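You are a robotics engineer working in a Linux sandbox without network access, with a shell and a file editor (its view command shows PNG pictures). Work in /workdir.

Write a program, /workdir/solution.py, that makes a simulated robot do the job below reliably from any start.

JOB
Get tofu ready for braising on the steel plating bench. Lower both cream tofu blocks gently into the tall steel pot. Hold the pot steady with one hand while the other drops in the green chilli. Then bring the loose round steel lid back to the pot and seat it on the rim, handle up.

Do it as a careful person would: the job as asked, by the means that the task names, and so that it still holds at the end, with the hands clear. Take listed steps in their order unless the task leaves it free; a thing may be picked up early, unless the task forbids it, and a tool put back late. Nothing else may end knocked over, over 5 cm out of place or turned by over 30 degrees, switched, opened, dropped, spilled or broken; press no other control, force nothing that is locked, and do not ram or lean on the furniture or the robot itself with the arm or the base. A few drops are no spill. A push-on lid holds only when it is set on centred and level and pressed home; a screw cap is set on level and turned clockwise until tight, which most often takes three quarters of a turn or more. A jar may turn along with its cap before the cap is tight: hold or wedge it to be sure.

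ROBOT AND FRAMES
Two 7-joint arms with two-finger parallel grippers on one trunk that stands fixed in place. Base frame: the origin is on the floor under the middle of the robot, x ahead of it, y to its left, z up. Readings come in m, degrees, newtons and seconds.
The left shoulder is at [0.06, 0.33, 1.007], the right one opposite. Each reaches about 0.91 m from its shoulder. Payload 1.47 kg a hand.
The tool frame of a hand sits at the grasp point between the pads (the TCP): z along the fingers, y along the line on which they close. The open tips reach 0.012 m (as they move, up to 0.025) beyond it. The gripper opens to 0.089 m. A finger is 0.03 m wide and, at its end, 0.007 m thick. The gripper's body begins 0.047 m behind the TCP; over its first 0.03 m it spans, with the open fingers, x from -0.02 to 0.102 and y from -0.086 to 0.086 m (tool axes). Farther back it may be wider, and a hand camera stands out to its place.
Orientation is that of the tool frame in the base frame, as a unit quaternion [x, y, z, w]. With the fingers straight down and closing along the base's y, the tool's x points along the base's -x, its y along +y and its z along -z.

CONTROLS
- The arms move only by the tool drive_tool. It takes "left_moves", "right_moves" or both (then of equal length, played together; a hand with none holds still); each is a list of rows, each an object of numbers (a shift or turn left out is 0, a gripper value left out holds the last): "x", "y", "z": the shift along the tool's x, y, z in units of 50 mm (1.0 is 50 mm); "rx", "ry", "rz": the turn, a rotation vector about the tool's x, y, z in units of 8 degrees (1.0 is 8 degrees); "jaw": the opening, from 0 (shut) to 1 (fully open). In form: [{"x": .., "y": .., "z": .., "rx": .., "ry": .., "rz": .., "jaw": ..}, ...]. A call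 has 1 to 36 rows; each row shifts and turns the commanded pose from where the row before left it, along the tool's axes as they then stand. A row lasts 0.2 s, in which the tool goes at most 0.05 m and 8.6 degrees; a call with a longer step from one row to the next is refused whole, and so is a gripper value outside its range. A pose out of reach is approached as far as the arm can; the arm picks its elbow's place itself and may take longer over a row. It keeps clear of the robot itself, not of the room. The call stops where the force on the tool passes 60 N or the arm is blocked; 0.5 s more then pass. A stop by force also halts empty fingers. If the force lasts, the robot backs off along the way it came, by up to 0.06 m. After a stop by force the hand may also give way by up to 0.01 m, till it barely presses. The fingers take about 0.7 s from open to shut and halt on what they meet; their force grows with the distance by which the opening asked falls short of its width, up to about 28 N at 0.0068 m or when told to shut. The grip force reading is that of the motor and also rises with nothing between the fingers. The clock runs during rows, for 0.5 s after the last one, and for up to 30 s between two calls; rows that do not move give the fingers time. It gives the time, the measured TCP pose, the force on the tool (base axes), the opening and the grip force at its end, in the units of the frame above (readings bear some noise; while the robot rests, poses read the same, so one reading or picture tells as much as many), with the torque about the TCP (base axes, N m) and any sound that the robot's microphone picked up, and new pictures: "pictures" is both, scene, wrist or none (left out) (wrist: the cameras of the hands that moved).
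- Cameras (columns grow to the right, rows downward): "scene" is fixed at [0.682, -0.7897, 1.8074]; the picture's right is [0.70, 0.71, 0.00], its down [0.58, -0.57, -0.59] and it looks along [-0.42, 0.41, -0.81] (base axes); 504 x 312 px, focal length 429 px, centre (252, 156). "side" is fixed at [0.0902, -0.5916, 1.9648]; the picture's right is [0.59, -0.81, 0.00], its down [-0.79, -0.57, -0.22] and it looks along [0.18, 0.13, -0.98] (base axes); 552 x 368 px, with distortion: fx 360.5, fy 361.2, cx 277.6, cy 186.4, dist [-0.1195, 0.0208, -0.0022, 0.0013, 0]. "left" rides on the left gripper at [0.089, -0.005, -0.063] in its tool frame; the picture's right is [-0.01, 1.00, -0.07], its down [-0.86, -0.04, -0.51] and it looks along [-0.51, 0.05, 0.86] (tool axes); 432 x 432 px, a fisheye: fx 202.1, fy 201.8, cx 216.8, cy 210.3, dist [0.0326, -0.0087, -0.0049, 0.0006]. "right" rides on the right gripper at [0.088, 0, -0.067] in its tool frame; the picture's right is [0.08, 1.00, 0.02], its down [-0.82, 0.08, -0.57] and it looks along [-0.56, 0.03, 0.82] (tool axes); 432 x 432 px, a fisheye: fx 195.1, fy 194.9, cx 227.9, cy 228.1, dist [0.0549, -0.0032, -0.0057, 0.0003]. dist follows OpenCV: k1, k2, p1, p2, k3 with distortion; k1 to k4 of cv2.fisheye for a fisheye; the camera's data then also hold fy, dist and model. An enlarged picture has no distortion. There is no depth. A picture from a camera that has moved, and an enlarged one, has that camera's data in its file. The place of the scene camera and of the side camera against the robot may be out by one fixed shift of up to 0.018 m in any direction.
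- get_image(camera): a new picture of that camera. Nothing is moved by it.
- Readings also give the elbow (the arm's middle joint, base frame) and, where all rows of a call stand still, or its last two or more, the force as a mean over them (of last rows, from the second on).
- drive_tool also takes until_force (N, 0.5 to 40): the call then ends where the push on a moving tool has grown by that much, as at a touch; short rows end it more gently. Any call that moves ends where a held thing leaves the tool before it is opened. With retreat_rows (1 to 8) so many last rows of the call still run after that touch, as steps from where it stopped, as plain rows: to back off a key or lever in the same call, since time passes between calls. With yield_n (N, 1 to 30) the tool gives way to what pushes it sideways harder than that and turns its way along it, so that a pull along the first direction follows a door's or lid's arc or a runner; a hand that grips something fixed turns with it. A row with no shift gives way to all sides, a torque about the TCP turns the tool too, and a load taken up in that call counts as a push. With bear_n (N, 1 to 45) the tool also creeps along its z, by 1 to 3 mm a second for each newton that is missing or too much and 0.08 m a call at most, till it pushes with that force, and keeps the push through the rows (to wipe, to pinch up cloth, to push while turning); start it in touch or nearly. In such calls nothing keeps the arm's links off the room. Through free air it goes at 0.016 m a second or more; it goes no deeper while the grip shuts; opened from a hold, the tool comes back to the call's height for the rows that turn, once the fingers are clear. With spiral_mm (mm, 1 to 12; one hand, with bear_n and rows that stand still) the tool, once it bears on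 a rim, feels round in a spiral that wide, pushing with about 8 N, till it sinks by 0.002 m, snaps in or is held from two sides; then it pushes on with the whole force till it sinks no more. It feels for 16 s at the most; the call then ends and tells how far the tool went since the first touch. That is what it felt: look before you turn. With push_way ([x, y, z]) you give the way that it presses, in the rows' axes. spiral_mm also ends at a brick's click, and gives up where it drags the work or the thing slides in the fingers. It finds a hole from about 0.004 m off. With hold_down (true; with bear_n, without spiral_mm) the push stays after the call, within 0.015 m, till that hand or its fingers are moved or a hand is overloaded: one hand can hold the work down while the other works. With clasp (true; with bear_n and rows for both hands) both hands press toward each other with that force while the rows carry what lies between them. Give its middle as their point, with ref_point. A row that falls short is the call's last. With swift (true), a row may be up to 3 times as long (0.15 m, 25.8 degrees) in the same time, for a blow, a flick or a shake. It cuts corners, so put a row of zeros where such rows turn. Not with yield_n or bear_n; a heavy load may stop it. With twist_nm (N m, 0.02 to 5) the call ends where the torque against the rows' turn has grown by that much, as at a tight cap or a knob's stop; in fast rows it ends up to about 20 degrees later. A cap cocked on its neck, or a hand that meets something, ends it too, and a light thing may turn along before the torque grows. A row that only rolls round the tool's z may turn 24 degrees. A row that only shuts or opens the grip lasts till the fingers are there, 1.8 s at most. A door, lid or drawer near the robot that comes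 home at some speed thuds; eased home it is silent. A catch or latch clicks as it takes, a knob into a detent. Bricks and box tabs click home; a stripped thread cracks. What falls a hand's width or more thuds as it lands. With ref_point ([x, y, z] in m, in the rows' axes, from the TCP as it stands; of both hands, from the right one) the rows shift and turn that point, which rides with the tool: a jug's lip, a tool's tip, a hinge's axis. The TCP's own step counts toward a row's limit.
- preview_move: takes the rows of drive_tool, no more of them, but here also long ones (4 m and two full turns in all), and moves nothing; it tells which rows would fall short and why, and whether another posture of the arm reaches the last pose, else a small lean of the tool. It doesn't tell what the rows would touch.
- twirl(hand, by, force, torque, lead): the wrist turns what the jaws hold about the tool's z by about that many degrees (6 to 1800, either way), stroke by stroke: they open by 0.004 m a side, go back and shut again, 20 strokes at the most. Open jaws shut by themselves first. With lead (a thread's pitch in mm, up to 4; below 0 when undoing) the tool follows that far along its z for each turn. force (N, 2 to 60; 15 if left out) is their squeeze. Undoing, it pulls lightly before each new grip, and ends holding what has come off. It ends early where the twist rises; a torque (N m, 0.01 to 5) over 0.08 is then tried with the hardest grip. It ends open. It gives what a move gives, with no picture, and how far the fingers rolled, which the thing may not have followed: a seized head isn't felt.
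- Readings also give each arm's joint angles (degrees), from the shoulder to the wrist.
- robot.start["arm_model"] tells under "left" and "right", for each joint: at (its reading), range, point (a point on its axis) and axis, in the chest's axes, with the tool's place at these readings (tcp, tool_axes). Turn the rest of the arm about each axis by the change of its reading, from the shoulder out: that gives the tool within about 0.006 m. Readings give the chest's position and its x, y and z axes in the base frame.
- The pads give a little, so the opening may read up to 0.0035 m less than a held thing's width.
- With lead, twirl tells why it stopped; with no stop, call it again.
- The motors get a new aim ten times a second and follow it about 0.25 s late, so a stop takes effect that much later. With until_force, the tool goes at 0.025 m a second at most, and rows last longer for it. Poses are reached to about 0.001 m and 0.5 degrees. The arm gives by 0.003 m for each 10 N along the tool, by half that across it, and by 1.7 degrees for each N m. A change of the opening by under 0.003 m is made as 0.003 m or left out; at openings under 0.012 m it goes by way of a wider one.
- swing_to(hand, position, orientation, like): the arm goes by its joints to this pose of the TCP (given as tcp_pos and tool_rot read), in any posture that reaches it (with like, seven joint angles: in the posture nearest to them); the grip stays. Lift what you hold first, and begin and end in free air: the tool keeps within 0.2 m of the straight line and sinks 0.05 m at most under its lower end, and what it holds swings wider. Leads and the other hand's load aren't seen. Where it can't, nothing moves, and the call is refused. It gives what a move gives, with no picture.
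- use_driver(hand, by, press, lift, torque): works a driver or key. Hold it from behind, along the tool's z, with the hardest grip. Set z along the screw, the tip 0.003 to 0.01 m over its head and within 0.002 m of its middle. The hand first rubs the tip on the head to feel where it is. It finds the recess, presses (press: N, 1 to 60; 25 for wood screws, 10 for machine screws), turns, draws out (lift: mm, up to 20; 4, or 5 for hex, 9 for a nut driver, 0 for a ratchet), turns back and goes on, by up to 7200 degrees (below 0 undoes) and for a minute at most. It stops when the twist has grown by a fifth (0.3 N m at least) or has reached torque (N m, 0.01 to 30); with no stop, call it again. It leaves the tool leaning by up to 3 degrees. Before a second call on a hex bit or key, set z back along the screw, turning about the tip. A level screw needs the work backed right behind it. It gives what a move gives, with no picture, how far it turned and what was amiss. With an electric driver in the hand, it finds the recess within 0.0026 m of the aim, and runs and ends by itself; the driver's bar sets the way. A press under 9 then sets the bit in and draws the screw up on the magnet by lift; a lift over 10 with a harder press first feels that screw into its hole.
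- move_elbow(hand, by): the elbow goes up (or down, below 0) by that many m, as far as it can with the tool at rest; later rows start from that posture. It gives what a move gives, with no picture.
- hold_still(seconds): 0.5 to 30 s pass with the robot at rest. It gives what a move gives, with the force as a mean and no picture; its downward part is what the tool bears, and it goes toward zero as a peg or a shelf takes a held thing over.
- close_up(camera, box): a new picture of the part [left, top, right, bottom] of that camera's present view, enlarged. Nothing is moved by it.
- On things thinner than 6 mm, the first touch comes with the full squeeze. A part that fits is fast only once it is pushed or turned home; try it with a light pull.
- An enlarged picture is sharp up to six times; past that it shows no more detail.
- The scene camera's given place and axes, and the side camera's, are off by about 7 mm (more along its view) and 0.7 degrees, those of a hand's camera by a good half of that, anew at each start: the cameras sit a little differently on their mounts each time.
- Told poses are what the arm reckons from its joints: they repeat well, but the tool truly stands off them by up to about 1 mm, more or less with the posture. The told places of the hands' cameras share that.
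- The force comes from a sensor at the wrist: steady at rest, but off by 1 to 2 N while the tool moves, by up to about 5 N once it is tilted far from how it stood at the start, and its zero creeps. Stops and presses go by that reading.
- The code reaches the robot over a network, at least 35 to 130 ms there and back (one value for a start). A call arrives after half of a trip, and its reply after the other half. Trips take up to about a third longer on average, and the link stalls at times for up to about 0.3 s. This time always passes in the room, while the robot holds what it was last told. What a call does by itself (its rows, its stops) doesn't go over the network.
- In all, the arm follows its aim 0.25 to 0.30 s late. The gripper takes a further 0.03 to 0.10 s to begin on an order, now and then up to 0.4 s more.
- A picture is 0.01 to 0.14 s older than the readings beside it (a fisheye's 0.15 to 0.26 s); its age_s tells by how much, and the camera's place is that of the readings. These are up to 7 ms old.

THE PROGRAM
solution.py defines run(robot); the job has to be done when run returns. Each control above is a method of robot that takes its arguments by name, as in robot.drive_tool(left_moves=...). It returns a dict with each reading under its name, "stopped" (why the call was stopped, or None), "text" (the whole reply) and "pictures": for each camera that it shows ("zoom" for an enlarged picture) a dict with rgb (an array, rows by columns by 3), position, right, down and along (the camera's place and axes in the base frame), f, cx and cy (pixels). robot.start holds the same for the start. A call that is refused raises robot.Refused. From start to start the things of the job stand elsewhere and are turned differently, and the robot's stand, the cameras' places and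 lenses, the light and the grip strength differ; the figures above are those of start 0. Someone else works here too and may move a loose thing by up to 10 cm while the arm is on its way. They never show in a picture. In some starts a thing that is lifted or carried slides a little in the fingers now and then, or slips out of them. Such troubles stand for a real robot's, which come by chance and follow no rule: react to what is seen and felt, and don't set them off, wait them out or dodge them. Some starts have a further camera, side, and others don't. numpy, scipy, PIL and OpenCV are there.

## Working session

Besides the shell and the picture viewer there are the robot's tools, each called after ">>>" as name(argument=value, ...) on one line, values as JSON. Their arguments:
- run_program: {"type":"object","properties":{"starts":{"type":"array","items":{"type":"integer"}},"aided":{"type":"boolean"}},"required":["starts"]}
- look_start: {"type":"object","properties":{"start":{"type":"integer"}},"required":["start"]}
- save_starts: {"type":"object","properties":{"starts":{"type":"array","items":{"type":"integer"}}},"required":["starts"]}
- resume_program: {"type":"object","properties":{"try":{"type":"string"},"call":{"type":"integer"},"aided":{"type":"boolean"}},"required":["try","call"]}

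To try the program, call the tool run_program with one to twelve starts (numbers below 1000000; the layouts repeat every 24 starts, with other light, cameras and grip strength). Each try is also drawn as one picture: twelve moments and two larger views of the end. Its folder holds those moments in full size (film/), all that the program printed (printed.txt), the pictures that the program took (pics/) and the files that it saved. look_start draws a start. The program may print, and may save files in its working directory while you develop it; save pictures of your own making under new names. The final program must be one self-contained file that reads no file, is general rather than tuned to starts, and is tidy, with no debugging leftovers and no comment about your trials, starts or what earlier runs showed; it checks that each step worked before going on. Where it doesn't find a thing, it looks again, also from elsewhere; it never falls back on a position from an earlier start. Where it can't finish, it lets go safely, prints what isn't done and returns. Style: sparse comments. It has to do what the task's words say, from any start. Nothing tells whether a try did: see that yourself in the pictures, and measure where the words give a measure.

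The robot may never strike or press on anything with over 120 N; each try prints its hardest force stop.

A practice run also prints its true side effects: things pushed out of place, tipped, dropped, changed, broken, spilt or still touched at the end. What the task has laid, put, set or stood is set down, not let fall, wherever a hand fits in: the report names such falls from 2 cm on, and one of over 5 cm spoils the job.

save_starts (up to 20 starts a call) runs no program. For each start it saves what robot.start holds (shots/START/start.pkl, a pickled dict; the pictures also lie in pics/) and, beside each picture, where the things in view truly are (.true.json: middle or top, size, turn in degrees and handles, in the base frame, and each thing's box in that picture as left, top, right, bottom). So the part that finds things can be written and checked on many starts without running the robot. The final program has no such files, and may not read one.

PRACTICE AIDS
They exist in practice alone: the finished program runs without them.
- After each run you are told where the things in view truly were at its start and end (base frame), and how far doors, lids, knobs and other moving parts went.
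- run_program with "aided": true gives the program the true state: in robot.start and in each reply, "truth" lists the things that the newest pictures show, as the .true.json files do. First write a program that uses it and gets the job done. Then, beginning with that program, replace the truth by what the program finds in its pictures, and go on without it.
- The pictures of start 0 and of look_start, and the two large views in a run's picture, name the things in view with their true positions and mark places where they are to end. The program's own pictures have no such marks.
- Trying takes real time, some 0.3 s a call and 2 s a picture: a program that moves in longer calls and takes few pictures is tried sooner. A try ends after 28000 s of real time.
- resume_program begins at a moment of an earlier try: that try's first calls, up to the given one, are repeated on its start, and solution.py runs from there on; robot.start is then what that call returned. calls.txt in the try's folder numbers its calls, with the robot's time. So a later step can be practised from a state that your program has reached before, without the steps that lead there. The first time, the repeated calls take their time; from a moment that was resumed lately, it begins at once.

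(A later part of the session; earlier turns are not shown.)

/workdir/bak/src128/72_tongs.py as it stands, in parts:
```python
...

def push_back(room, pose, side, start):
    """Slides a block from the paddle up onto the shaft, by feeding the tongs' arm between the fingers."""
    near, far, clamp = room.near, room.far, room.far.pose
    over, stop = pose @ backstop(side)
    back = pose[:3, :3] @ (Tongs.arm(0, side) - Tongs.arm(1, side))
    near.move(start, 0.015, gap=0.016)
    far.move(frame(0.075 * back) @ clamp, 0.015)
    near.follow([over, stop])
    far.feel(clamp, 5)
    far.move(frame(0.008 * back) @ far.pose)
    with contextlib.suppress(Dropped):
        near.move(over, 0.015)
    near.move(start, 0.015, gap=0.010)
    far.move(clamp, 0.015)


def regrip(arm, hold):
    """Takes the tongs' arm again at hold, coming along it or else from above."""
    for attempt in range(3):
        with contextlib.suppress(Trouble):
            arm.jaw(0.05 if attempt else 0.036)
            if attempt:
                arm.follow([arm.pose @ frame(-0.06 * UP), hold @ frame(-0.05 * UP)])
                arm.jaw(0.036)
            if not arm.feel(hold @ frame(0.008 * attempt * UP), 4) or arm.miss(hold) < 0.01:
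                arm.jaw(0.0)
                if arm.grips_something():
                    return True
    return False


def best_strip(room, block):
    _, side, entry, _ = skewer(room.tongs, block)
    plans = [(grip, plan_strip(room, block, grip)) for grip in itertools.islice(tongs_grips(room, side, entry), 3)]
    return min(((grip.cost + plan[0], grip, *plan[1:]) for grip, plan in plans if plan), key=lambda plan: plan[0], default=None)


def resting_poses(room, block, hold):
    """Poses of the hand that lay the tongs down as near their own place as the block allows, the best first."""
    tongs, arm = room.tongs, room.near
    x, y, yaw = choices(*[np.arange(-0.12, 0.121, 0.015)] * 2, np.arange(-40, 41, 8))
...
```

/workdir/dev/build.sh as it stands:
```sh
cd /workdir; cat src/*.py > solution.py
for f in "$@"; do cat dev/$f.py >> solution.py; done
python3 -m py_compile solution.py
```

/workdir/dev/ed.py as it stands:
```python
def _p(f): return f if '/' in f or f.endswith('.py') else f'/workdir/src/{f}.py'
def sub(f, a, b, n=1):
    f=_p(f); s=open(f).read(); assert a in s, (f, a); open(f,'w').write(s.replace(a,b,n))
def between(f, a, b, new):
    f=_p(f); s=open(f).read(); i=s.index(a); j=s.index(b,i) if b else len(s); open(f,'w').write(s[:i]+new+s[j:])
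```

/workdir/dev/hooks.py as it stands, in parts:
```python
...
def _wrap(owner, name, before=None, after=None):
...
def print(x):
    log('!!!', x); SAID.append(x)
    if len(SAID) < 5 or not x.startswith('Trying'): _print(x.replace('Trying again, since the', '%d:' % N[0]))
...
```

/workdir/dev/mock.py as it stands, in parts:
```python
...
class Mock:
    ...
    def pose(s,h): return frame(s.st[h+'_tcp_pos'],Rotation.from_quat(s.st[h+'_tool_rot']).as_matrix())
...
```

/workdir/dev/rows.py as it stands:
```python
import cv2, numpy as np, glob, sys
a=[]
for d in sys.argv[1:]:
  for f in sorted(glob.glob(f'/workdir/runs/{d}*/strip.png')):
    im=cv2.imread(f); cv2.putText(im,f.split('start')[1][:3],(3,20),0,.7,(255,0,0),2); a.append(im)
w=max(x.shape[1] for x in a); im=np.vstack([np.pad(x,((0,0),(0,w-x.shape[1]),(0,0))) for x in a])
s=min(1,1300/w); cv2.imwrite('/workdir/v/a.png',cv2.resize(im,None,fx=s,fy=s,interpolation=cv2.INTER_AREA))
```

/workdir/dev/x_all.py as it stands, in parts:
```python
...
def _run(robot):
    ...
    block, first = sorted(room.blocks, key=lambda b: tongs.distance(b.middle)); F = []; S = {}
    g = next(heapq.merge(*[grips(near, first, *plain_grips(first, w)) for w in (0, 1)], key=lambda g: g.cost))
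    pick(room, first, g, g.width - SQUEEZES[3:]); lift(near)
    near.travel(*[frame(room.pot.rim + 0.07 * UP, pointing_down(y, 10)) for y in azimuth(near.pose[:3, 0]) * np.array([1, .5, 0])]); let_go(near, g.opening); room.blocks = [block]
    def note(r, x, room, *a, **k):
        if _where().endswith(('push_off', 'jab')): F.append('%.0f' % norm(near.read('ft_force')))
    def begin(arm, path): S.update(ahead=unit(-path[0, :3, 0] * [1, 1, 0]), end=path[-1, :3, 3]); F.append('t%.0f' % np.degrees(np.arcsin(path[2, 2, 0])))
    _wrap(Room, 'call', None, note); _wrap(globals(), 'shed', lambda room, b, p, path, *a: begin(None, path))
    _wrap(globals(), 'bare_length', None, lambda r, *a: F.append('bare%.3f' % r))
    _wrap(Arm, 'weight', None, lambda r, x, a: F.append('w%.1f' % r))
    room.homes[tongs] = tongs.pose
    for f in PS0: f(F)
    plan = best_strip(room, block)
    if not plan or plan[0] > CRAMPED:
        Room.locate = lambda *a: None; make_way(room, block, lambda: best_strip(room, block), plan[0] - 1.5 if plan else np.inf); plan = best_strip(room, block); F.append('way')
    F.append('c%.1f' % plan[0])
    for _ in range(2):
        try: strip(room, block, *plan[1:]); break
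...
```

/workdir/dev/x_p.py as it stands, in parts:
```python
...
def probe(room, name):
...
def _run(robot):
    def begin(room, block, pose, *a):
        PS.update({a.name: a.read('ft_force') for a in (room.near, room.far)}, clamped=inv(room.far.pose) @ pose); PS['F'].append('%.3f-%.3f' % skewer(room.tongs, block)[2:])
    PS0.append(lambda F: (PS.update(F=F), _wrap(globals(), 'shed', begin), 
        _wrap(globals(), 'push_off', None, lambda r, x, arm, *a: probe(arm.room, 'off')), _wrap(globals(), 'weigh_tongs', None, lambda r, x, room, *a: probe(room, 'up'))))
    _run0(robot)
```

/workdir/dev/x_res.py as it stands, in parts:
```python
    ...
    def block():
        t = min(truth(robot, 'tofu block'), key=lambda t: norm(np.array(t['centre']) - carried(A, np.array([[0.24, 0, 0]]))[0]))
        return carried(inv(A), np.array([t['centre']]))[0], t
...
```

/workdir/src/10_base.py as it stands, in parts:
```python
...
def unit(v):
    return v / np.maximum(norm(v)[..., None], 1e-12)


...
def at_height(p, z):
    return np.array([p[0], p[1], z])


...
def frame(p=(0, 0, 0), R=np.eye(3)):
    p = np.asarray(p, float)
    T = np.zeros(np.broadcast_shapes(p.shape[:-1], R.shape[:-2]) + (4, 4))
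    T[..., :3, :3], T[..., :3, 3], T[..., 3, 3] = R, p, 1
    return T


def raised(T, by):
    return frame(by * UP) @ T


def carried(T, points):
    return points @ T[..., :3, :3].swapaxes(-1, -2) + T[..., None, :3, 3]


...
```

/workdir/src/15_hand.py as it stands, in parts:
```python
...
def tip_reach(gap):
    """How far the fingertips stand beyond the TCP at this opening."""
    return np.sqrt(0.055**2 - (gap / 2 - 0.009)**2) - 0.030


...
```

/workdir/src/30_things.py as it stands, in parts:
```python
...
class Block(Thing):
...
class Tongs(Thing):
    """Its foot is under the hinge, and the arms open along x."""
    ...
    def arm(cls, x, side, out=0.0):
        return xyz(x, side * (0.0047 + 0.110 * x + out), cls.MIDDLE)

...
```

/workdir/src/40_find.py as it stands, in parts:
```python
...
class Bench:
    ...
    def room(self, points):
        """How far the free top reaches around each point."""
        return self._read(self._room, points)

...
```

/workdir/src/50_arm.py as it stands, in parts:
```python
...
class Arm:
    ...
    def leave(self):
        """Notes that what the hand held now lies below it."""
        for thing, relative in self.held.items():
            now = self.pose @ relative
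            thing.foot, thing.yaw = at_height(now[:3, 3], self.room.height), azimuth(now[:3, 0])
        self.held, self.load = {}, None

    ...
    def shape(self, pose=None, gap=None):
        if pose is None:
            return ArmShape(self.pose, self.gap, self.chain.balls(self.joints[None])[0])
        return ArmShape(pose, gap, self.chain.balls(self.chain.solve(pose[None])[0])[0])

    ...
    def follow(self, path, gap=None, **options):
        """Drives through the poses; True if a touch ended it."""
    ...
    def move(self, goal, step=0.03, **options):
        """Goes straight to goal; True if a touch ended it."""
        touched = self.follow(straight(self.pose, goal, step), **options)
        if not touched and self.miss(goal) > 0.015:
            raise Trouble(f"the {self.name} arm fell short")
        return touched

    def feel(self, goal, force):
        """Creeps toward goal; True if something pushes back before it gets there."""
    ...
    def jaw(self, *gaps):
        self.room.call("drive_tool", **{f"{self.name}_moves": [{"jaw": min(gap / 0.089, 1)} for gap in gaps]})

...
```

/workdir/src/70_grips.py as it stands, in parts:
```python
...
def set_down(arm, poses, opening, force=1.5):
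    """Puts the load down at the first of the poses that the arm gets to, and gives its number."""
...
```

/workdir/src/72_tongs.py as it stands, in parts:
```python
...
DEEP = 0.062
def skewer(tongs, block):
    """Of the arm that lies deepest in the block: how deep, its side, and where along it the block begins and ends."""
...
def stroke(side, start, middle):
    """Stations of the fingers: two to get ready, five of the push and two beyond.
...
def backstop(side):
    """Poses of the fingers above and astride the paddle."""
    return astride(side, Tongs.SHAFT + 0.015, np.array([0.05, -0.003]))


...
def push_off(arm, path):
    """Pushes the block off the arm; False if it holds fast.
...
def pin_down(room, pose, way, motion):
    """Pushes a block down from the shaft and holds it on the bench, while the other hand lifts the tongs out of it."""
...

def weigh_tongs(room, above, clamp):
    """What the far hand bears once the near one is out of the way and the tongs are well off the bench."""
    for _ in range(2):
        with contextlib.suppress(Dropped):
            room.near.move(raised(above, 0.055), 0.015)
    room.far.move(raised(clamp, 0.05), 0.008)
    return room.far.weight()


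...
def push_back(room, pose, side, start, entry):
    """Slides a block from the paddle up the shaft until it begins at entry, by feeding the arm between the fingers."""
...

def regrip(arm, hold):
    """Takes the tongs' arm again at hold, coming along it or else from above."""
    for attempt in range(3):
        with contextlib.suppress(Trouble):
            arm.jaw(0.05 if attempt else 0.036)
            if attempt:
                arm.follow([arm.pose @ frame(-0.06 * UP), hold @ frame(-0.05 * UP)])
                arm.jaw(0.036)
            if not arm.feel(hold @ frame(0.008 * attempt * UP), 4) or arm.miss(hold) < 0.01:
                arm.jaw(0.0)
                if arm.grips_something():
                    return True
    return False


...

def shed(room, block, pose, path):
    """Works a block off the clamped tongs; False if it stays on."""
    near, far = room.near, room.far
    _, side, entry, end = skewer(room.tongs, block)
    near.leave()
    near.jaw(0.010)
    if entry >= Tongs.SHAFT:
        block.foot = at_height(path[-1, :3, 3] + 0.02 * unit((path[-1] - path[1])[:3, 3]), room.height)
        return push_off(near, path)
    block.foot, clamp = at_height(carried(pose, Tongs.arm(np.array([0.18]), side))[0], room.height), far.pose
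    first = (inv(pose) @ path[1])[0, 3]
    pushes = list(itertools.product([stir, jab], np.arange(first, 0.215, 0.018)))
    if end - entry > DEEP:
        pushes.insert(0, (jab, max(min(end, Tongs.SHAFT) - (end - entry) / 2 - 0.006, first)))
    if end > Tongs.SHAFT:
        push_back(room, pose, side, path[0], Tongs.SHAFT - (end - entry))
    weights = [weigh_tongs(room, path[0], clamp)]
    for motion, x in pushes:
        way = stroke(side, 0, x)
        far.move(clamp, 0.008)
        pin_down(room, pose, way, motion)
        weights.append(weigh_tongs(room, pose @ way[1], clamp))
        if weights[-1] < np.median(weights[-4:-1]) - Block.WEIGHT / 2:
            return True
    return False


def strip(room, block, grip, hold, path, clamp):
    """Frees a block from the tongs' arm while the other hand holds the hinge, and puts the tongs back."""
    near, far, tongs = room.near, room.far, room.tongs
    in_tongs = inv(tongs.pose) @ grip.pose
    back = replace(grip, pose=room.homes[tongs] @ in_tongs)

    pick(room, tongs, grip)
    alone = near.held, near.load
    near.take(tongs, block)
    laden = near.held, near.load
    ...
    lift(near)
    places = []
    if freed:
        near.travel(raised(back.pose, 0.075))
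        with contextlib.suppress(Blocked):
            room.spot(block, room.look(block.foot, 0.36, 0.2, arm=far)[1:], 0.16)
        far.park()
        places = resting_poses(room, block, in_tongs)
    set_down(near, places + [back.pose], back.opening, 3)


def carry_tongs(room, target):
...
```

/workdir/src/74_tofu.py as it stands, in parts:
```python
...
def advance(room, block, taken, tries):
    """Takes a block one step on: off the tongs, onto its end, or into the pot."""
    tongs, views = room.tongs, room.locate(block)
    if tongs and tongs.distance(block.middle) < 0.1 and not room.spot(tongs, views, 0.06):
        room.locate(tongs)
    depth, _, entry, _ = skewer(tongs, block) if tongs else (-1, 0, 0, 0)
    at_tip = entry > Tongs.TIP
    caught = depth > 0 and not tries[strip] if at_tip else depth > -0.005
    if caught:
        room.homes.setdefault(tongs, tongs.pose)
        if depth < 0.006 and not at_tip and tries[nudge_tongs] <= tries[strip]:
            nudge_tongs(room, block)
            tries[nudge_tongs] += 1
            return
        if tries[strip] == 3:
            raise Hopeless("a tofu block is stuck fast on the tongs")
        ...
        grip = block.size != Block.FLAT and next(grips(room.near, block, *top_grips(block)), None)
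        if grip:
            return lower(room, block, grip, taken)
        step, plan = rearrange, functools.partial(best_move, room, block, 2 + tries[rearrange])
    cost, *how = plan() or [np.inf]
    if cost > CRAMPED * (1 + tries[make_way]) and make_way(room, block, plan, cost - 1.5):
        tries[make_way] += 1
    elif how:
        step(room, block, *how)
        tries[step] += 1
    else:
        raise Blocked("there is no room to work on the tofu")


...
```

View /workdir/v/a.png

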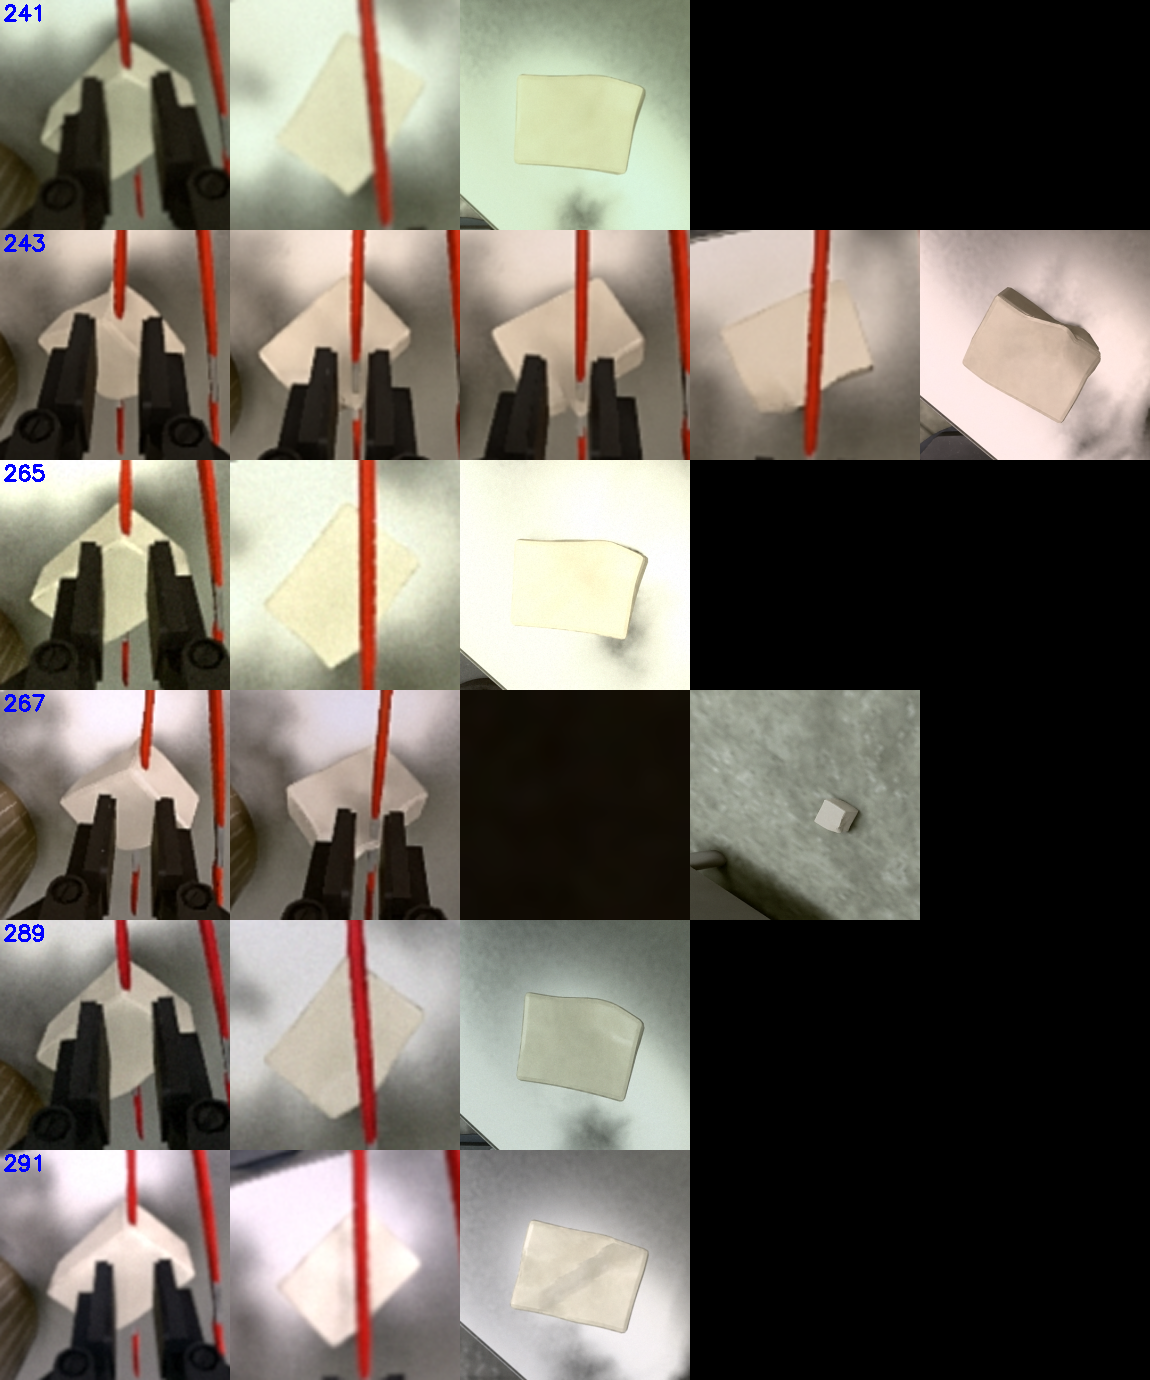

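```bash
cd /workdir; grep -n "pin_down\|weigh\|SOUND" runs/136_start267/log.txt | sed 's/ q\[[^]]*\]//; s/strip\///; s/shed\///' | cut -d: -f2- | cut -c1-130 | sed -n 5,36p; ls runs/136_start267/film runs/136_start267/pics | tr '\n' ' '
```

```text
39 80s pin_down/move r[0.5268, -0.2105, 0.9222] F[0.4, -0.6, 0.1] g9.9/0.1 
40 81s pin_down/jab r[0.5139, -0.1948, 0.8754] F[1.0, -1.3, 4.3] g9.9/0.1 
41 82s pin_down/jab r[0.5135, -0.1956, 0.8738] F[1.0, -0.9, 4.8] g9.9/0.0 
42 83s pin_down/jab l[0.456, -0.0914, 0.9191] F[-2.6, -1.6, -5.9] g18.2/28.0 
43 84s pin_down/jab l[0.4582, -0.0923, 0.9211] F[-1.0, -1.9, -4.5] g17.9/27.7 
44 86s weigh_tongs/move r[0.5266, -0.2109, 0.9765] F[0.4, -0.5, -0.5] g9.9/0.1 
45 87s weigh_tongs/move r[0.5265, -0.2096, 0.9774] F[0.5, -0.4, -0.4] g9.9/0.1 
46 89s weigh_tongs/move l[0.4601, -0.0957, 0.9622] F[-1.5, -2.1, -3.1] g17.9/28.3 
   weight left 3.1
49 94s pin_down/move r[0.5221, -0.2032, 0.9256] F[0.6, -0.5, -0.2] g14.1/0.0 
50 97s pin_down/stir r[0.5228, -0.2064, 0.9135] F[0.4, -0.6, -0.1] g14.1/0.1 
51 100s pin_down/stir r[0.5182, -0.2025, 0.9016] F[0.4, -0.4, 0.0] g14.1/0.1 
52 103s pin_down/stir r[0.516, -0.1995, 0.8891] F[0.5, -0.4, 0.1] g14.1/0.1 
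53 106s pin_down/stir r[0.513, -0.1953, 0.8779] F[0.6, -0.3, -0.1] g14.1/0.2 
54 108s pin_down/stir r[0.5081, -0.1884, 0.8734] F[0.5, -0.3, 0.1] g14.1/0.1 
55 111s pin_down/stir l[0.4625, -0.1008, 0.9141] F[-1.4, -2.0, -2.2] g17.9/28.2 
56 114s pin_down/stir l[0.4613, -0.0982, 0.9167] F[-1.3, -2.1, -2.1] g17.9/27.9 
57 116s pin_down/stir l[0.457, -0.0912, 0.9191] F[-1.4, -2.0, -2.2] g17.9/27.7 
58 118s weigh_tongs/move r[0.5218, -0.2031, 0.9813] F[0.9, -0.4, -0.2] g14.1/0.1 
59 119s weigh_tongs/move r[0.5217, -0.2028, 0.98] F[0.7, -0.3, 0.1] g14.1/0.0 
60 121s weigh_tongs/move l[0.4597, -0.0964, 0.9618] F[-1.4, -2.1, -2.0] g17.9/27.9 
   weight left 1.9
runs/136_start267/film: 00_0s.png 01_14s.png 02_29s.png 03_48s.png 04_60s.png 05_71s.png 06_83s.png 07_94s.png 08_106s.png 09_130s.png 10_149s.png 11_167s.png  runs/136_start267/pics: 000_left.json 000_left.png 000_right.json 000_right.png 000_scene.json 000_scene.png 000_side.json 000_side.png 036_right.json 036_right.png 037_zoom.json 037_zoom.png 049_right.json 049_right.png 063_right.json 063_right.png 083_right.json 083_right.png 097_left.json 097_left.png 098_zoom.json 098_zoom.png 108_right.json 108_right.png 109_right.json 109_right.png 110_zoom.json 110_zoom.png 
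```

```bash
cd /workdir; grep "^48 " runs/136_start267/log.txt | cut -c1-120; python3 - <<'E'
import cv2,numpy as np
d='/workdir/runs/136_start267/'
a=[cv2.imread(d+'film/'+f) for f in ('06_83s.png','07_94s.png','08_106s.png')]
print(a[0].shape)
b=[cv2.imread(d+'pics/'+f) for f in ('036_right.png','063_right.png')]
h=300
r=lambda im,h:cv2.resize(im,(int(im.shape[1]*h/im.shape[0]),h),interpolation=cv2.INTER_CUBIC)
top=np.hstack([r(x,270) for x in a]); bot=np.hstack([r(b[0],400),r(b[1][130:330,130:330],400)])
w=max(top.shape[1],bot.shape[1])
cv2.imwrite('/workdir/v/a.png',np.vstack([np.pad(x,((0,0),(0,w-x.shape[1]),(0,0))) for x in (top,bot)]))
E
```

```text
48 93s shed/move l[0.4605, -0.0962, 0.9121] F[-1.3, -1.8, -1.9] g17.9/27.7 q[17, 21, 11, 121, 98, 61, -39] 
(400, 640, 3)
```

View /workdir/v/a.png

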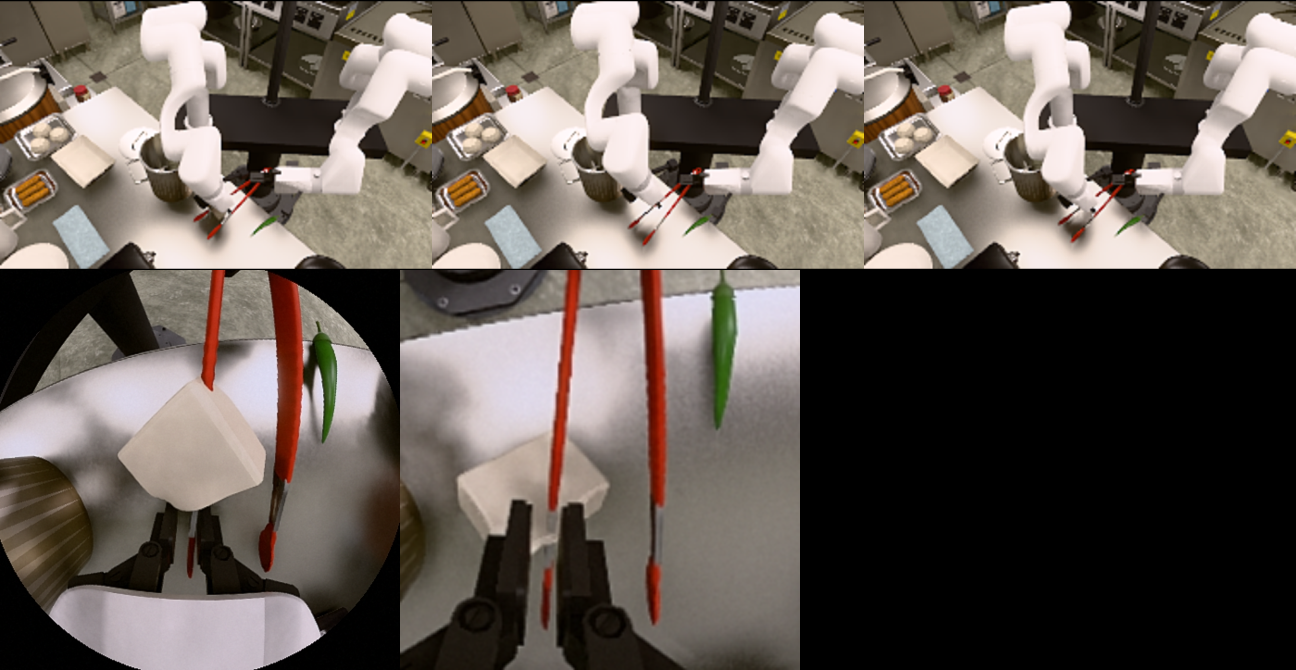

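```bash
cd /workdir; cp src/72_tongs.py bak/72_v136.py; for f in 20_view 60_room 76_chilli; do cp bak/src128/$f.py src/; done; cat > dev/e_.py <<'E'
from ed import *
between('72_tongs','def weigh_tongs(','def regrip(','''def push_back(room, pose, side, start):
    """Slides a block from the paddle up onto the shaft, by feeding the tongs' arm between the fingers."""
    near, far, clamp = room.near, room.far, room.far.pose
    over, stop = pose @ backstop(side)
    back = pose[:3, :3] @ (Tongs.arm(0, side) - Tongs.arm(1, side))
    near.move(start, 0.015, gap=0.016)
    far.move(frame(0.07 * back) @ clamp, 0.015)
    near.follow([over, stop])
    far.move(clamp, 0.02)
    far.move(frame(0.008 * back) @ far.pose)
    with contextlib.suppress(Dropped):
        near.move(over, 0.015)
    near.follow([over, start])


def push_down(room, pose, clamp, side, pushes):
    """Makes one push after another, until the tongs weigh a block less."""
    near, far = room.near, room.far
    clamped, weights = inv(clamp) @ pose, []

    def weigh(rise):
        depth = (inv(far.pose @ clamped) @ near.pose)[2, 3] - tip_reach(near.gap)
        clear = frame((0.05 + rise - depth) * pose[:3, 2]) @ near.pose
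        for _ in range(2):
            with contextlib.suppress(Dropped):
                near.move(clear, 0.015)
        far.move(raised(far.pose, rise), 0.008)
        return far.weight()

    def lighter():
        limit = np.median(weights[-3:]) - Block.WEIGHT / 2
        for rise in 0.012, 0.05:
            weight = weigh(rise)
            if weight > limit:
                weights.append(weight)
                return False
        return True

    weights += [weigh(0.012), weigh(0.005)]
    for motion, x in pushes:
        if far.feel(clamp, 8) and lighter():
            return True
        pin_down(room, far.pose @ clamped, stroke(side, 0, x), motion)
        if lighter():
            return True
    return False


''')
between('72_tongs','def shed(','def strip(','''def shed(room, block, pose, path):
    """Works a block off the clamped tongs; False if it stays on."""
    _, side, entry, end = skewer(room.tongs, block)
    room.near.leave()
    room.near.jaw(0.010)
    if entry >= Tongs.SHAFT:
        block.foot = at_height(path[-1, :3, 3] + 0.02 * unit((path[-1] - path[1])[:3, 3]), room.height)
        return push_off(room.near, path)
    block.foot = at_height(carried(pose, Tongs.arm(np.array([0.18]), side, 0.02))[0], room.height)
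    first, clamp = (inv(pose) @ path[1])[0, 3], room.far.pose
    pushes = list(itertools.product([stir, jab], np.arange(first, 0.215, 0.018)))
    if end - entry > DEEP:
        pushes.insert(0, (jab, max(min(end, Tongs.SHAFT) - (end - entry) / 2 - 0.006, first)))
    if end > Tongs.SHAFT:
        push_back(room, pose, side, path[0])
    return push_down(room, pose, clamp, side, pushes)


''')
sub('x_all.py',"    _wrap(globals(), 'bare_length', None, lambda r, *a: F.append('bare%.3f' % r))\n","")
sub('x_p.py',"_wrap(globals(), 'weigh_tongs', None, lambda r, x, room, *a: probe(room, 'up'))","_wrap(globals(), 'pin_down', lambda room, *a: probe(room, 'x%.0f' % (1000 * a[1][1, 0, 3])))")
sub('74_tofu','not tries[strip] if at_tip','not tries[shed] if at_tip')
sub('74_tofu','''        step(room, block, *how)
''','''        if step(room, block, *how):
            tries[shed] += 1
''')
sub('72_tongs','''    set_down(near, places + [back.pose], back.opening, 3)
''','''    set_down(near, places + [back.pose], back.opening, 3)
    return freed
''')
sub('72_tongs','and puts the tongs back."""','and puts them back; False if it stays on."""')
E
cd dev; python3 e_.py; cd ..; bash dev/build.sh hooks world x_var x_all x_p; sed -n '/^def strip/,/^def carry/p' src/72_tongs.py
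```

```text
def strip(room, block, grip, hold, path, clamp):
    """Frees a block from the tongs' arm while the other hand holds the hinge, and puts them back; False if it stays on."""
    near, far, tongs = room.near, room.far, room.tongs
    in_tongs = inv(tongs.pose) @ grip.pose
    back = replace(grip, pose=room.homes[tongs] @ in_tongs)

    pick(room, tongs, grip)
    alone = near.held, near.load
    near.take(tongs, block)
    laden = near.held, near.load
    lift(near)
    near.travel(raised(hold, 0.035), step=0.015)
    near.move(hold, 0.006)
    near.check_grip()
    far.travel(clamp @ frame(-0.06 * UP), gap=0.055)
    far.feel(clamp, 5)
    far.jaw(0.0)
    if not far.grips_something():
        raise Trouble("the fingers missed the tongs' hinge")
    between = inv(far.pose) @ hold
    freed = False
    with contextlib.suppress(Trouble):
        freed = shed(room, block, hold @ inv(in_tongs), path)
    if not regrip(near, far.pose @ between):
        far.feel(raised(clamp, -0.05), 6)
        raise Trouble("the fingers missed the tongs")
    (near.held, near.load), near.origin = alone if freed else laden, back
    far.withdraw(0.055)
    lift(near)
    places = []
    if freed:
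        near.travel(raised(back.pose, 0.075))
        with contextlib.suppress(Blocked):
            room.spot(block, room.look(block.foot, 0.36, 0.2, arm=far)[1:], 0.16)
        far.park()
        places = resting_poses(room, block, in_tongs)
    set_down(near, places + [back.pose], back.opening, 3)
    return freed


def carry_tongs(room, target):
```

>>> run_program(starts=[267,219,276,240,257,262], aided=true)

```text
start 267: the program ran to its end; ended at 207 s after 102 calls; force stops 0; side effects: none; picture: runs/137_start267/film.png
truly, at the start (base frame, m): tofu block middle [0.557, -0.275, 0.833]; soup pot middle [0.424, -0.371, 0.908], turned 125.0 degrees; tofu block middle [0.644, -0.175, 0.833]; chilli middle [0.56, -0.065, 0.828], turned 129.0 degrees; pot lid middle [0.262, -0.527, 0.838], turned 159.0 degrees
truly, at the end (base frame, m): tofu block middle [0.435, -0.358, 0.849]; soup pot middle [0.424, -0.371, 0.908], turned 125.0 degrees; tofu block middle [0.509, -0.218, 0.833]; chilli middle [0.56, -0.065, 0.828], turned 129.0 degrees; pot lid middle [0.262, -0.527, 0.838], turned 159.0 degrees; tongs middle [0.741, -0.209, 0.833], turned -168.0 degrees; induction plate heat dial middle [0.685, -0.386, 0.855], turned to 210.0 degrees (shut 210.0, open 0.0); side plate middle [0.736, 0.074, 0.853], turned 115.0 degrees; side plate middle [0.736, 0.073, 0.842], turned -103.0 degrees; side plate middle [0.738, 0.073, 0.832], turned 110.0 degrees; sizzle board middle [0.949, -0.012, 0.926], turned 159.0 degrees; sizzle board middle [0.948, -0.012, 0.902], turned 159.0 degrees; sizzle board middle [0.948, -0.013, 0.878], turned 158.0 degrees; induction plate middle [0.87, -0.441, 0.851], turned -131.0 degrees; sizzle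 plate middle [0.885, -0.455, 0.901], turned 139.0 degrees; sizzle board middle [0.947, -0.013, 0.854], turned 159.0 degrees
truly, parts that move: induction plate heat dial turns from 210 (shut) to 0 (open) degrees: 210 at the start, 210 to 210 on the way, 210 at the end
c4.4 0.194-0.260 t20 w3.0 w3.1 | x164 187,-32,7 4 5 3 3 w2.9 | x155 191,-33,-11 w3.3 | x173 190,-34,-11 w3.1 | x191 191,-30,-13 seen off 0.142 tongs off 0.001 landed 0.027 -0.016 sides [68. 45. 72. 49.] top 0.033

start 219: the program ran to its end; ended at 225 s after 118 calls; force stops 0; side effects: none; picture: runs/137_start219/film.png
truly, at the start (base frame, m): tofu block middle [0.557, -0.275, 0.833]; soup pot middle [0.424, -0.371, 0.908], turned 125.0 degrees; tofu block middle [0.644, -0.175, 0.833]; chilli middle [0.56, -0.065, 0.828], turned 129.0 degrees; pot lid middle [0.262, -0.527, 0.838], turned 159.0 degrees
truly, at the end (base frame, m): tofu block middle [0.437, -0.353, 0.849]; soup pot middle [0.424, -0.371, 0.908], turned 125.0 degrees; tofu block middle [0.518, -0.214, 0.833]; chilli middle [0.56, -0.065, 0.828], turned 129.0 degrees; pot lid middle [0.262, -0.527, 0.838], turned 159.0 degrees; induction plate heat dial middle [0.685, -0.386, 0.855], turned to 210.0 degrees (shut 210.0, open 0.0); tongs middle [0.746, -0.21, 0.833], turned -168.0 degrees; side plate middle [0.736, 0.074, 0.853], turned 115.0 degrees; side plate middle [0.736, 0.073, 0.842], turned -103.0 degrees
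truly, parts that move: induction plate heat dial turns from 210 (shut) to 0 (open) degrees: 210 at the start, 210 to 210 on the way, 210 at the end
c4.4 0.194-0.260 t20 w2.5 w2.4 | x164 186,-33,6 5 5 3 3 w2.8 | x155 191,-34,-10 w2.4 | x173 191,-35,-10 w2.6 | x191 187,-29,-14 w1.3 w1.5 seen off 0.002 tongs off 0.000 landed 0.029 -0.006 sides [66. 48. 67. 51.] top 0.034

start 276: the program ran to its end; ended at 233 s after 128 calls; force stops 0; side effects: none; picture: runs/137_start276/film.png
truly, at the start (base frame, m): tofu block middle [0.508, -0.411, 0.844]; soup pot middle [0.401, -0.507, 0.919], turned -47.0 degrees; tofu block middle [0.612, -0.323, 0.845]; chilli middle [0.673, -0.225, 0.839], turned -160.0 degrees; pot lid middle [0.1, -0.675, 0.849], turned -179.0 degrees
truly, at the end (base frame, m): tofu block middle [0.428, -0.482, 0.86]; soup pot middle [0.401, -0.507, 0.919], turned -47.0 degrees; tofu block middle [0.675, -0.318, 0.847]; chilli middle [0.673, -0.225, 0.839], turned -160.0 degrees; pot lid middle [0.1, -0.675, 0.849], turned -179.0 degrees; tongs middle [0.705, -0.37, 0.846], turned -169.0 degrees; induction plate heat dial middle [0.618, -0.539, 0.866], turned to 210.0 degrees (shut 210.0, open 0.0); side plate middle [0.751, -0.065, 0.864], turned 169.0 degrees; side plate middle [0.751, -0.065, 0.853], turned -50.0 degrees; side plate middle [0.752, -0.065, 0.842], turned 164.0 degrees; induction plate middle [0.794, -0.62, 0.862], turned -139.0 degrees; sizzle plate middle [0.807, -0.636, 0.912], turned 131.0 degrees; sizzle board middle [0.939, -0.177, 0.937], turned 169.0 degrees; side plate middle [0.567, -0.345, 0.609], turned 80.0 degrees; rice bowl middle [0.404, -0.427, 0.641], turned -9.0 degrees;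 sizzle board middle [0.938, -0.177, 0.913], turned 169.0 degrees
truly, parts that move: induction plate heat dial turns from 210 (shut) to 0 (open) degrees: 210 at the start, 210 to 210 on the way, 210 at the end
c4.5 0.166-0.212 t20 w6.2 w5.9 | x169 151,-39,10 w6.5 | x187 135,-34,-10 w6.6 | x205 138,-37,-8 w6.3 | x169 138,-36,-8 2 2 1 1 w6.6 | x187 139,-35,-8 1 1 1 1 w6.5 | x205 139,-36,-8 0 1 1 1 w6.3 seen off 0.062 tongs off 0.001 landed 0.084 0.174 sides [73. 47. 64. 55.] top 0.044

start 240: the program ran to its end; ended at 151 s after 79 calls; force stops 0; side effects: none; picture: runs/137_start240/film.png
truly, at the start (base frame, m): tofu block middle [0.524, -0.366, 0.834]; soup pot middle [0.385, -0.459, 0.909], turned 83.0 degrees; tofu block middle [0.623, -0.277, 0.834]; chilli middle [0.562, -0.183, 0.829], turned -128.0 degrees; pot lid middle [0.065, -0.669, 0.839], turned -112.0 degrees
truly, at the end (base frame, m): tofu block middle [0.397, -0.449, 0.849]; soup pot middle [0.385, -0.459, 0.909], turned 83.0 degrees; tofu block middle [0.491, -0.309, 0.834]; chilli middle [0.562, -0.183, 0.829], turned -128.0 degrees; pot lid middle [0.065, -0.669, 0.839], turned -112.0 degrees; induction plate heat dial middle [0.636, -0.492, 0.855], turned to 210.0 degrees (shut 210.0, open 0.0); tongs middle [0.709, -0.329, 0.834], turned -168.0 degrees; rice bowl middle [0.351, -0.371, 0.63], turned -14.0 degrees; rice bowl middle [0.351, -0.371, 0.616], turned -133.0 degrees
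truly, parts that move: induction plate heat dial turns from 210 (shut) to 0 (open) degrees: 210 at the start, 210 to 210 on the way, 210 at the end
c3.6 0.194-0.230 t20 w4.1 w3.9 | x179 187,-47,5 w3.0 w2.9 seen off 0.002 tongs off 0.001 landed 0.004 -0.029 sides [68. 47. 68. 47.] top 0.035

start 257: the program ran to its end; ended at 220 s after 108 calls; force stops 0; side effects: none; picture: runs/137_start257/film.png
truly, at the start (base frame, m): tofu block middle [0.521, -0.342, 0.841]; soup pot middle [0.424, -0.532, 0.916], turned 113.0 degrees; tofu block middle [0.615, -0.251, 0.841]; chilli middle [0.301, -0.364, 0.836], turned 3.0 degrees; pot lid middle [0.115, -0.644, 0.846], turned 74.0 degrees; induction plate heat dial middle [0.638, -0.464, 0.862], turned to 210.0 degrees (shut 210.0, open 0.0)
truly, at the end (base frame, m): tofu block middle [0.399, -0.52, 0.847]; soup pot middle [0.424, -0.532, 0.916], turned 113.0 degrees; tofu block middle [0.506, -0.343, 0.842]; chilli middle [0.301, -0.364, 0.836], turned 3.0 degrees; pot lid middle [0.115, -0.644, 0.846], turned 74.0 degrees; induction plate heat dial middle [0.638, -0.464, 0.862], turned to 210.0 degrees (shut 210.0, open 0.0); tongs middle [0.709, -0.271, 0.841], turned -148.0 degrees; bench cloth middle [0.563, -0.691, 0.827], its own corners [[0.665, -0.652, 0.826], [0.664, -0.653, 0.828], [0.517, -0.786, 0.828], [0.519, -0.788, 0.826]], 53% lying open
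truly, parts that move: induction plate heat dial turns from 210 (shut) to 0 (open) degrees: 210 at the start, 210 to 210 on the way, 210 at the end
c2.6 0.178-0.232 t20 w2.3 w2.4 | x161 180,-43,3 w2.6 | x179 196,-48,-4 w2.3 | x197 205,-54,-6 w0.1 w1.6 seen off 0.003 tongs off 0.000 landed 0.036 -0.004 sides [69. 48. 69. 58.] top 0.039

start 262: the program ran to its end; ended at 274 s after 140 calls; force stops 0; side effects: none; picture: runs/137_start262/film.png
truly, at the start (base frame, m): tofu block middle [0.57, -0.284, 0.839]; soup pot middle [0.43, -0.391, 0.915], turned 58.0 degrees; tofu block middle [0.656, -0.186, 0.84]; chilli middle [0.694, -0.07, 0.835], turned 177.0 degrees; pot lid middle [0.234, -0.567, 0.845], turned 61.0 degrees; takeaway tray middle [0.404, -0.683, 0.848], turned -123.0 degrees
truly, at the end (base frame, m): tofu block middle [0.443, -0.367, 0.855]; soup pot middle [0.43, -0.391, 0.915], turned 58.0 degrees; tofu block middle [0.606, -0.157, 0.84]; chilli middle [0.694, -0.07, 0.835], turned 177.0 degrees; pot lid middle [0.234, -0.567, 0.845], turned 61.0 degrees; tongs middle [0.735, -0.216, 0.84], turned -156.0 degrees; induction plate heat dial middle [0.697, -0.395, 0.861], turned to 210.0 degrees (shut 210.0, open 0.0); side plate middle [0.751, 0.086, 0.86], turned 114.0 degrees; side plate middle [0.751, 0.085, 0.849], turned -104.0 degrees; side plate middle [0.547, -0.187, 0.67], turned -131.0 degrees; side plate middle [0.752, 0.085, 0.838], turned 109.0 degrees; side plate middle [0.548, -0.188, 0.648], turned 134.0 degrees; side plate middle [0.549, -0.188, 0.637], turned -110.0 degrees; side plate middle [0.548, -0.188, 0.626], turned -83.0 degrees; side plate middle [0.547, -0.188, 0.615], turned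 56.0 degrees; sizzle board middle [0.965, 0.001, 0.932], turned 177.0 degrees
truly, parts that move: induction plate heat dial turns from 210 (shut) to 0 (open) degrees: 210 at the start, 210 to 210 on the way, 210 at the end
c6.3 0.168-0.226 t20 w2.4 w2.5 | x157 176,-40,7 w2.5 | x175 198,-42,2 w2.5 | x193 199,-44,-7 w2.4 | x211 198,-44,-5 w2.4 | x157 196,-45,-6 3 2 2 2 w2.3 | x175 197,-44,-8 4 6 5 4 w2.4 | x193 196,-43,-12 5 6 8 4 seen off 0.058 tongs off 0.001 landed 0.034 -0.029 sides [65. 49. 69. 50.] top 0.038
```

```bash
cd /workdir; sed -i 's/s=min(1,1300\/w)/s=min(.6,1300\/w)/' dev/rows.py; python3 dev/rows.py 137
```

```text
(no output)
```

View /workdir/v/a.png

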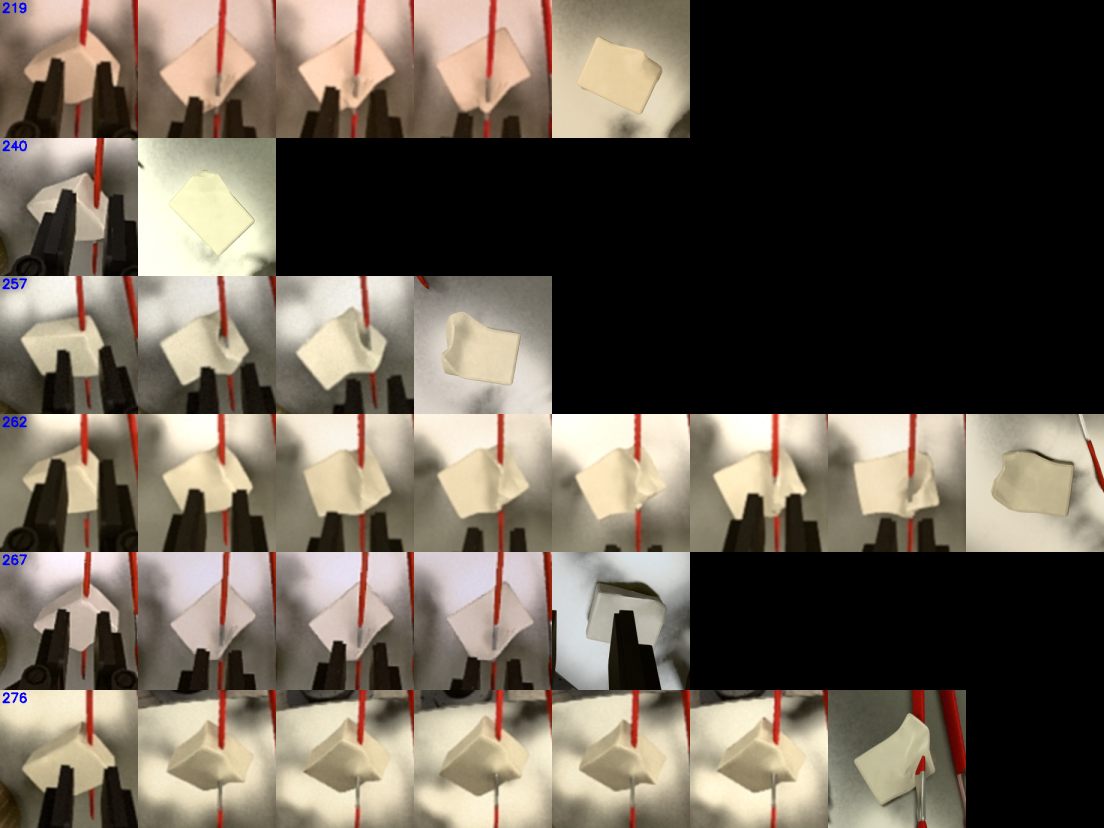

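```bash
cd /workdir; f(){ sed 's/ q\[[^]]*\]//; s/strip\///; s/shed\///; s/push_down\///' | cut -c1-130; }; grep "push_back\|weigh/" runs/137_start276/log.txt | head -13 | f; for s in 267 262; do echo $s; grep -B6 -m1 "regrip" runs/137_start$s/log.txt | sed 's/strip\///; s/shed\///; s/push_down\///' | cut -c1-170; done; echo 257;  grep -B6 -A4 "weight left 0.1" runs/137_start257/log.txt | f; grep "push_back" runs/137_start267/log.txt | f
```

```text
22 55s push_back/move r[0.472, -0.3202, 0.9495] F[0.3, -0.2, -0.4] g16.0/0.1 
23 57s push_back/move l[0.3967, -0.1854, 0.944] F[-2.0, 0.4, -5.9] g17.9/20.8 
24 58s push_back r[0.5177, -0.3895, 0.8763] F[3.7, -3.0, 8.7] g16.4/0.5 
25 60s push_back/move l[0.4305, -0.2384, 0.926] F[-13.8, 17.2, -0.1] g22.0/20.2 
26 60s push_back/move l[0.4274, -0.2352, 0.925] F[-7.9, 6.9, -6.7] g21.6/21.2 
27 62s push_back/move r[0.5196, -0.3941, 0.9121] F[0.0, -0.2, -0.7] g16.0/0.0 
28 63s push_back r[0.4717, -0.3204, 0.9507] F[0.0, -0.2, -0.2] g16.0/0.1 
29 64s weigh/move r[0.4771, -0.3266, 0.971] F[0.1, -0.5, -0.6] g16.0/0.1 
30 65s weigh/move r[0.4761, -0.3248, 0.9712] F[0.1, 0.0, -0.3] g16.0/0.1 
31 66s weigh/move l[0.4301, -0.236, 0.9378] F[-1.8, 0.1, -6.3] g18.5/20.4 
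33 69s weigh/move r[0.4768, -0.3267, 0.9753] F[0.2, -0.3, -0.5] g16.0/0.1 
34 69s weigh/move r[0.4768, -0.3255, 0.9751] F[0.3, -0.3, -0.4] g16.0/0.1 
35 70s weigh/move l[0.4303, -0.2361, 0.9432] F[-1.8, 0.3, -6.0] g18.5/20.8 
267
78 160s pin_down/stir r[0.534, -0.2227, 0.8813] F[-1.0, 1.5, 5.5] g14.4/2.1 q[-12, 17, 19, 110, 11, 64, -124] 
79 162s pin_down/stir r[0.5311, -0.2192, 0.8761] F[0.4, -1.4, 10.3] g14.8/3.6 q[-11, 17, 19, 110, 11, 64, -123] 
80 165s pin_down/stir l[0.4604, -0.0998, 0.913] F[-4.0, 0.4, -7.4] g18.6/27.9 q[18, 22, 11, 121, 99, 62, -40] 
81 168s pin_down/stir l[0.4596, -0.0996, 0.9187] F[-2.5, -2.1, -10.4] g22.4/28.2 q[16, 23, 11, 122, 102, 65, -47] 
82 171s pin_down/stir l[0.4604, -0.0924, 0.9275] F[-1.2, -2.3, -2.4] g17.9/27.6 q[15, 22, 11, 124, 105, 68, -51] the held thing left the tool
83 173s lighter/weigh/move r[0.535, -0.2375, 0.9411] F[-3.9, 10.6, -40.0] g14.8/3.3 q[-10, 13, 19, 104, 5, 73, -119] 
84 179s regrip/jaw r[0.5331, -0.2424, 0.9383] F[1.4, -1.8, -0.9] g36.1/0.0 q[-9, 13, 19, 104, 2, 74, -119] the arm was blocked
262
112 231s pin_down/jab r[0.6284, -0.1383, 0.883] F[-0.3, -1.7, 5.0] g10.7/3.0 q[-5, 44, 28, 71, -3, 80, -118] 
113 232s pin_down/jab r[0.628, -0.1376, 0.8815] F[-0.2, -1.9, 5.9] g10.7/2.0 q[-5, 44, 28, 72, -3, 79, -118] 
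114 233s pin_down/jab l[0.5296, -0.0291, 0.9272] F[1.9, 0.0, -8.7] g20.4/26.9 q[129, -91, -101, 129, -32, 2, -145] 
115 235s pin_down/jab l[0.5291, -0.0283, 0.9315] F[-0.3, -0.4, -2.6] g18.1/26.9 q[128, -96, -100, 128, -34, 3, -149] 
116 236s lighter/weigh/move r[0.6326, -0.1412, 0.9014] F[0.1, 1.0, -1.1] g10.5/0.6 q[-4, 44, 27, 67, -4, 83, -118] the held thing left the tool
117 238s lighter/weigh/move r[0.6527, -0.1442, 0.9319] F[1.2, 2.7, -1.9] g10.5/1.2 q[1, 48, 25, 53, -8, 92, -118] the arm was blocked
118 240s regrip/jaw r[0.6506, -0.1443, 0.9281] F[-2.4, 0.4, -0.4] g35.7/0.1 q[1, 49, 25, 52, -8, 93, -118] 
257
70 154s pin_down/stir l[0.4634, -0.2097, 0.9212] F[-2.1, 4.1, -7.4] g18.9/27.7 
71 156s pin_down/stir l[0.4626, -0.2094, 0.9317] F[-1.8, 2.0, -7.0] g21.1/27.7 
72 159s pin_down/stir l[0.4598, -0.2026, 0.931] F[0.8, -2.9, -7.6] g21.1/27.9 
73 161s lighter/weigh/move r[0.5194, -0.3545, 0.9454] F[0.4, -0.6, 0.5] g12.9/0.2 the held thing left the tool
74 162s lighter/weigh/move r[0.5253, -0.3602, 0.9657] F[-5.9, 9.7, -6.0] g12.9/0.1 
75 163s lighter/weigh/move l[0.465, -0.2163, 0.9652] F[7.0, -11.0, -0.1] g18.1/27.2 
   weight left 0.1
77 167s lighter/weigh/move r[0.5457, -0.3951, 1.0627] F[0.3, -0.1, 0.0] g12.9/0.0 
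78 168s lighter/weigh/move r[0.5429, -0.39, 1.06] F[0.4, -0.2, 0.2] g12.9/0.0 
79 170s lighter/weigh/move l[0.4627, -0.2122, 1.0125] F[0.0, 0.7, -1.6] g18.5/27.4 
   weight left 1.6
22 56s push_back/move r[0.5132, -0.1931, 0.9299] F[0.2, -0.4, -0.2] g16.0/0.0 
23 58s push_back/move l[0.4211, -0.043, 0.9347] F[-1.7, -2.1, -3.1] g17.9/27.8 
24 59s push_back r[0.5459, -0.2405, 0.8607] F[0.9, -1.7, 1.2] g16.0/0.1 
25 61s push_back/move l[0.4605, -0.0946, 0.9117] F[-5.8, 6.7, -0.1] g17.9/27.8 
26 62s push_back/move l[0.4565, -0.0905, 0.9144] F[-2.9, 2.5, -1.9] g17.9/27.6 
27 63s push_back/move r[0.5568, -0.2503, 0.9094] F[0.1, -0.4, -0.3] g16.0/0.1 
28 64s push_back r[0.5136, -0.1937, 0.9304] F[0.4, -0.5, -0.2] g16.0/0.1 
```

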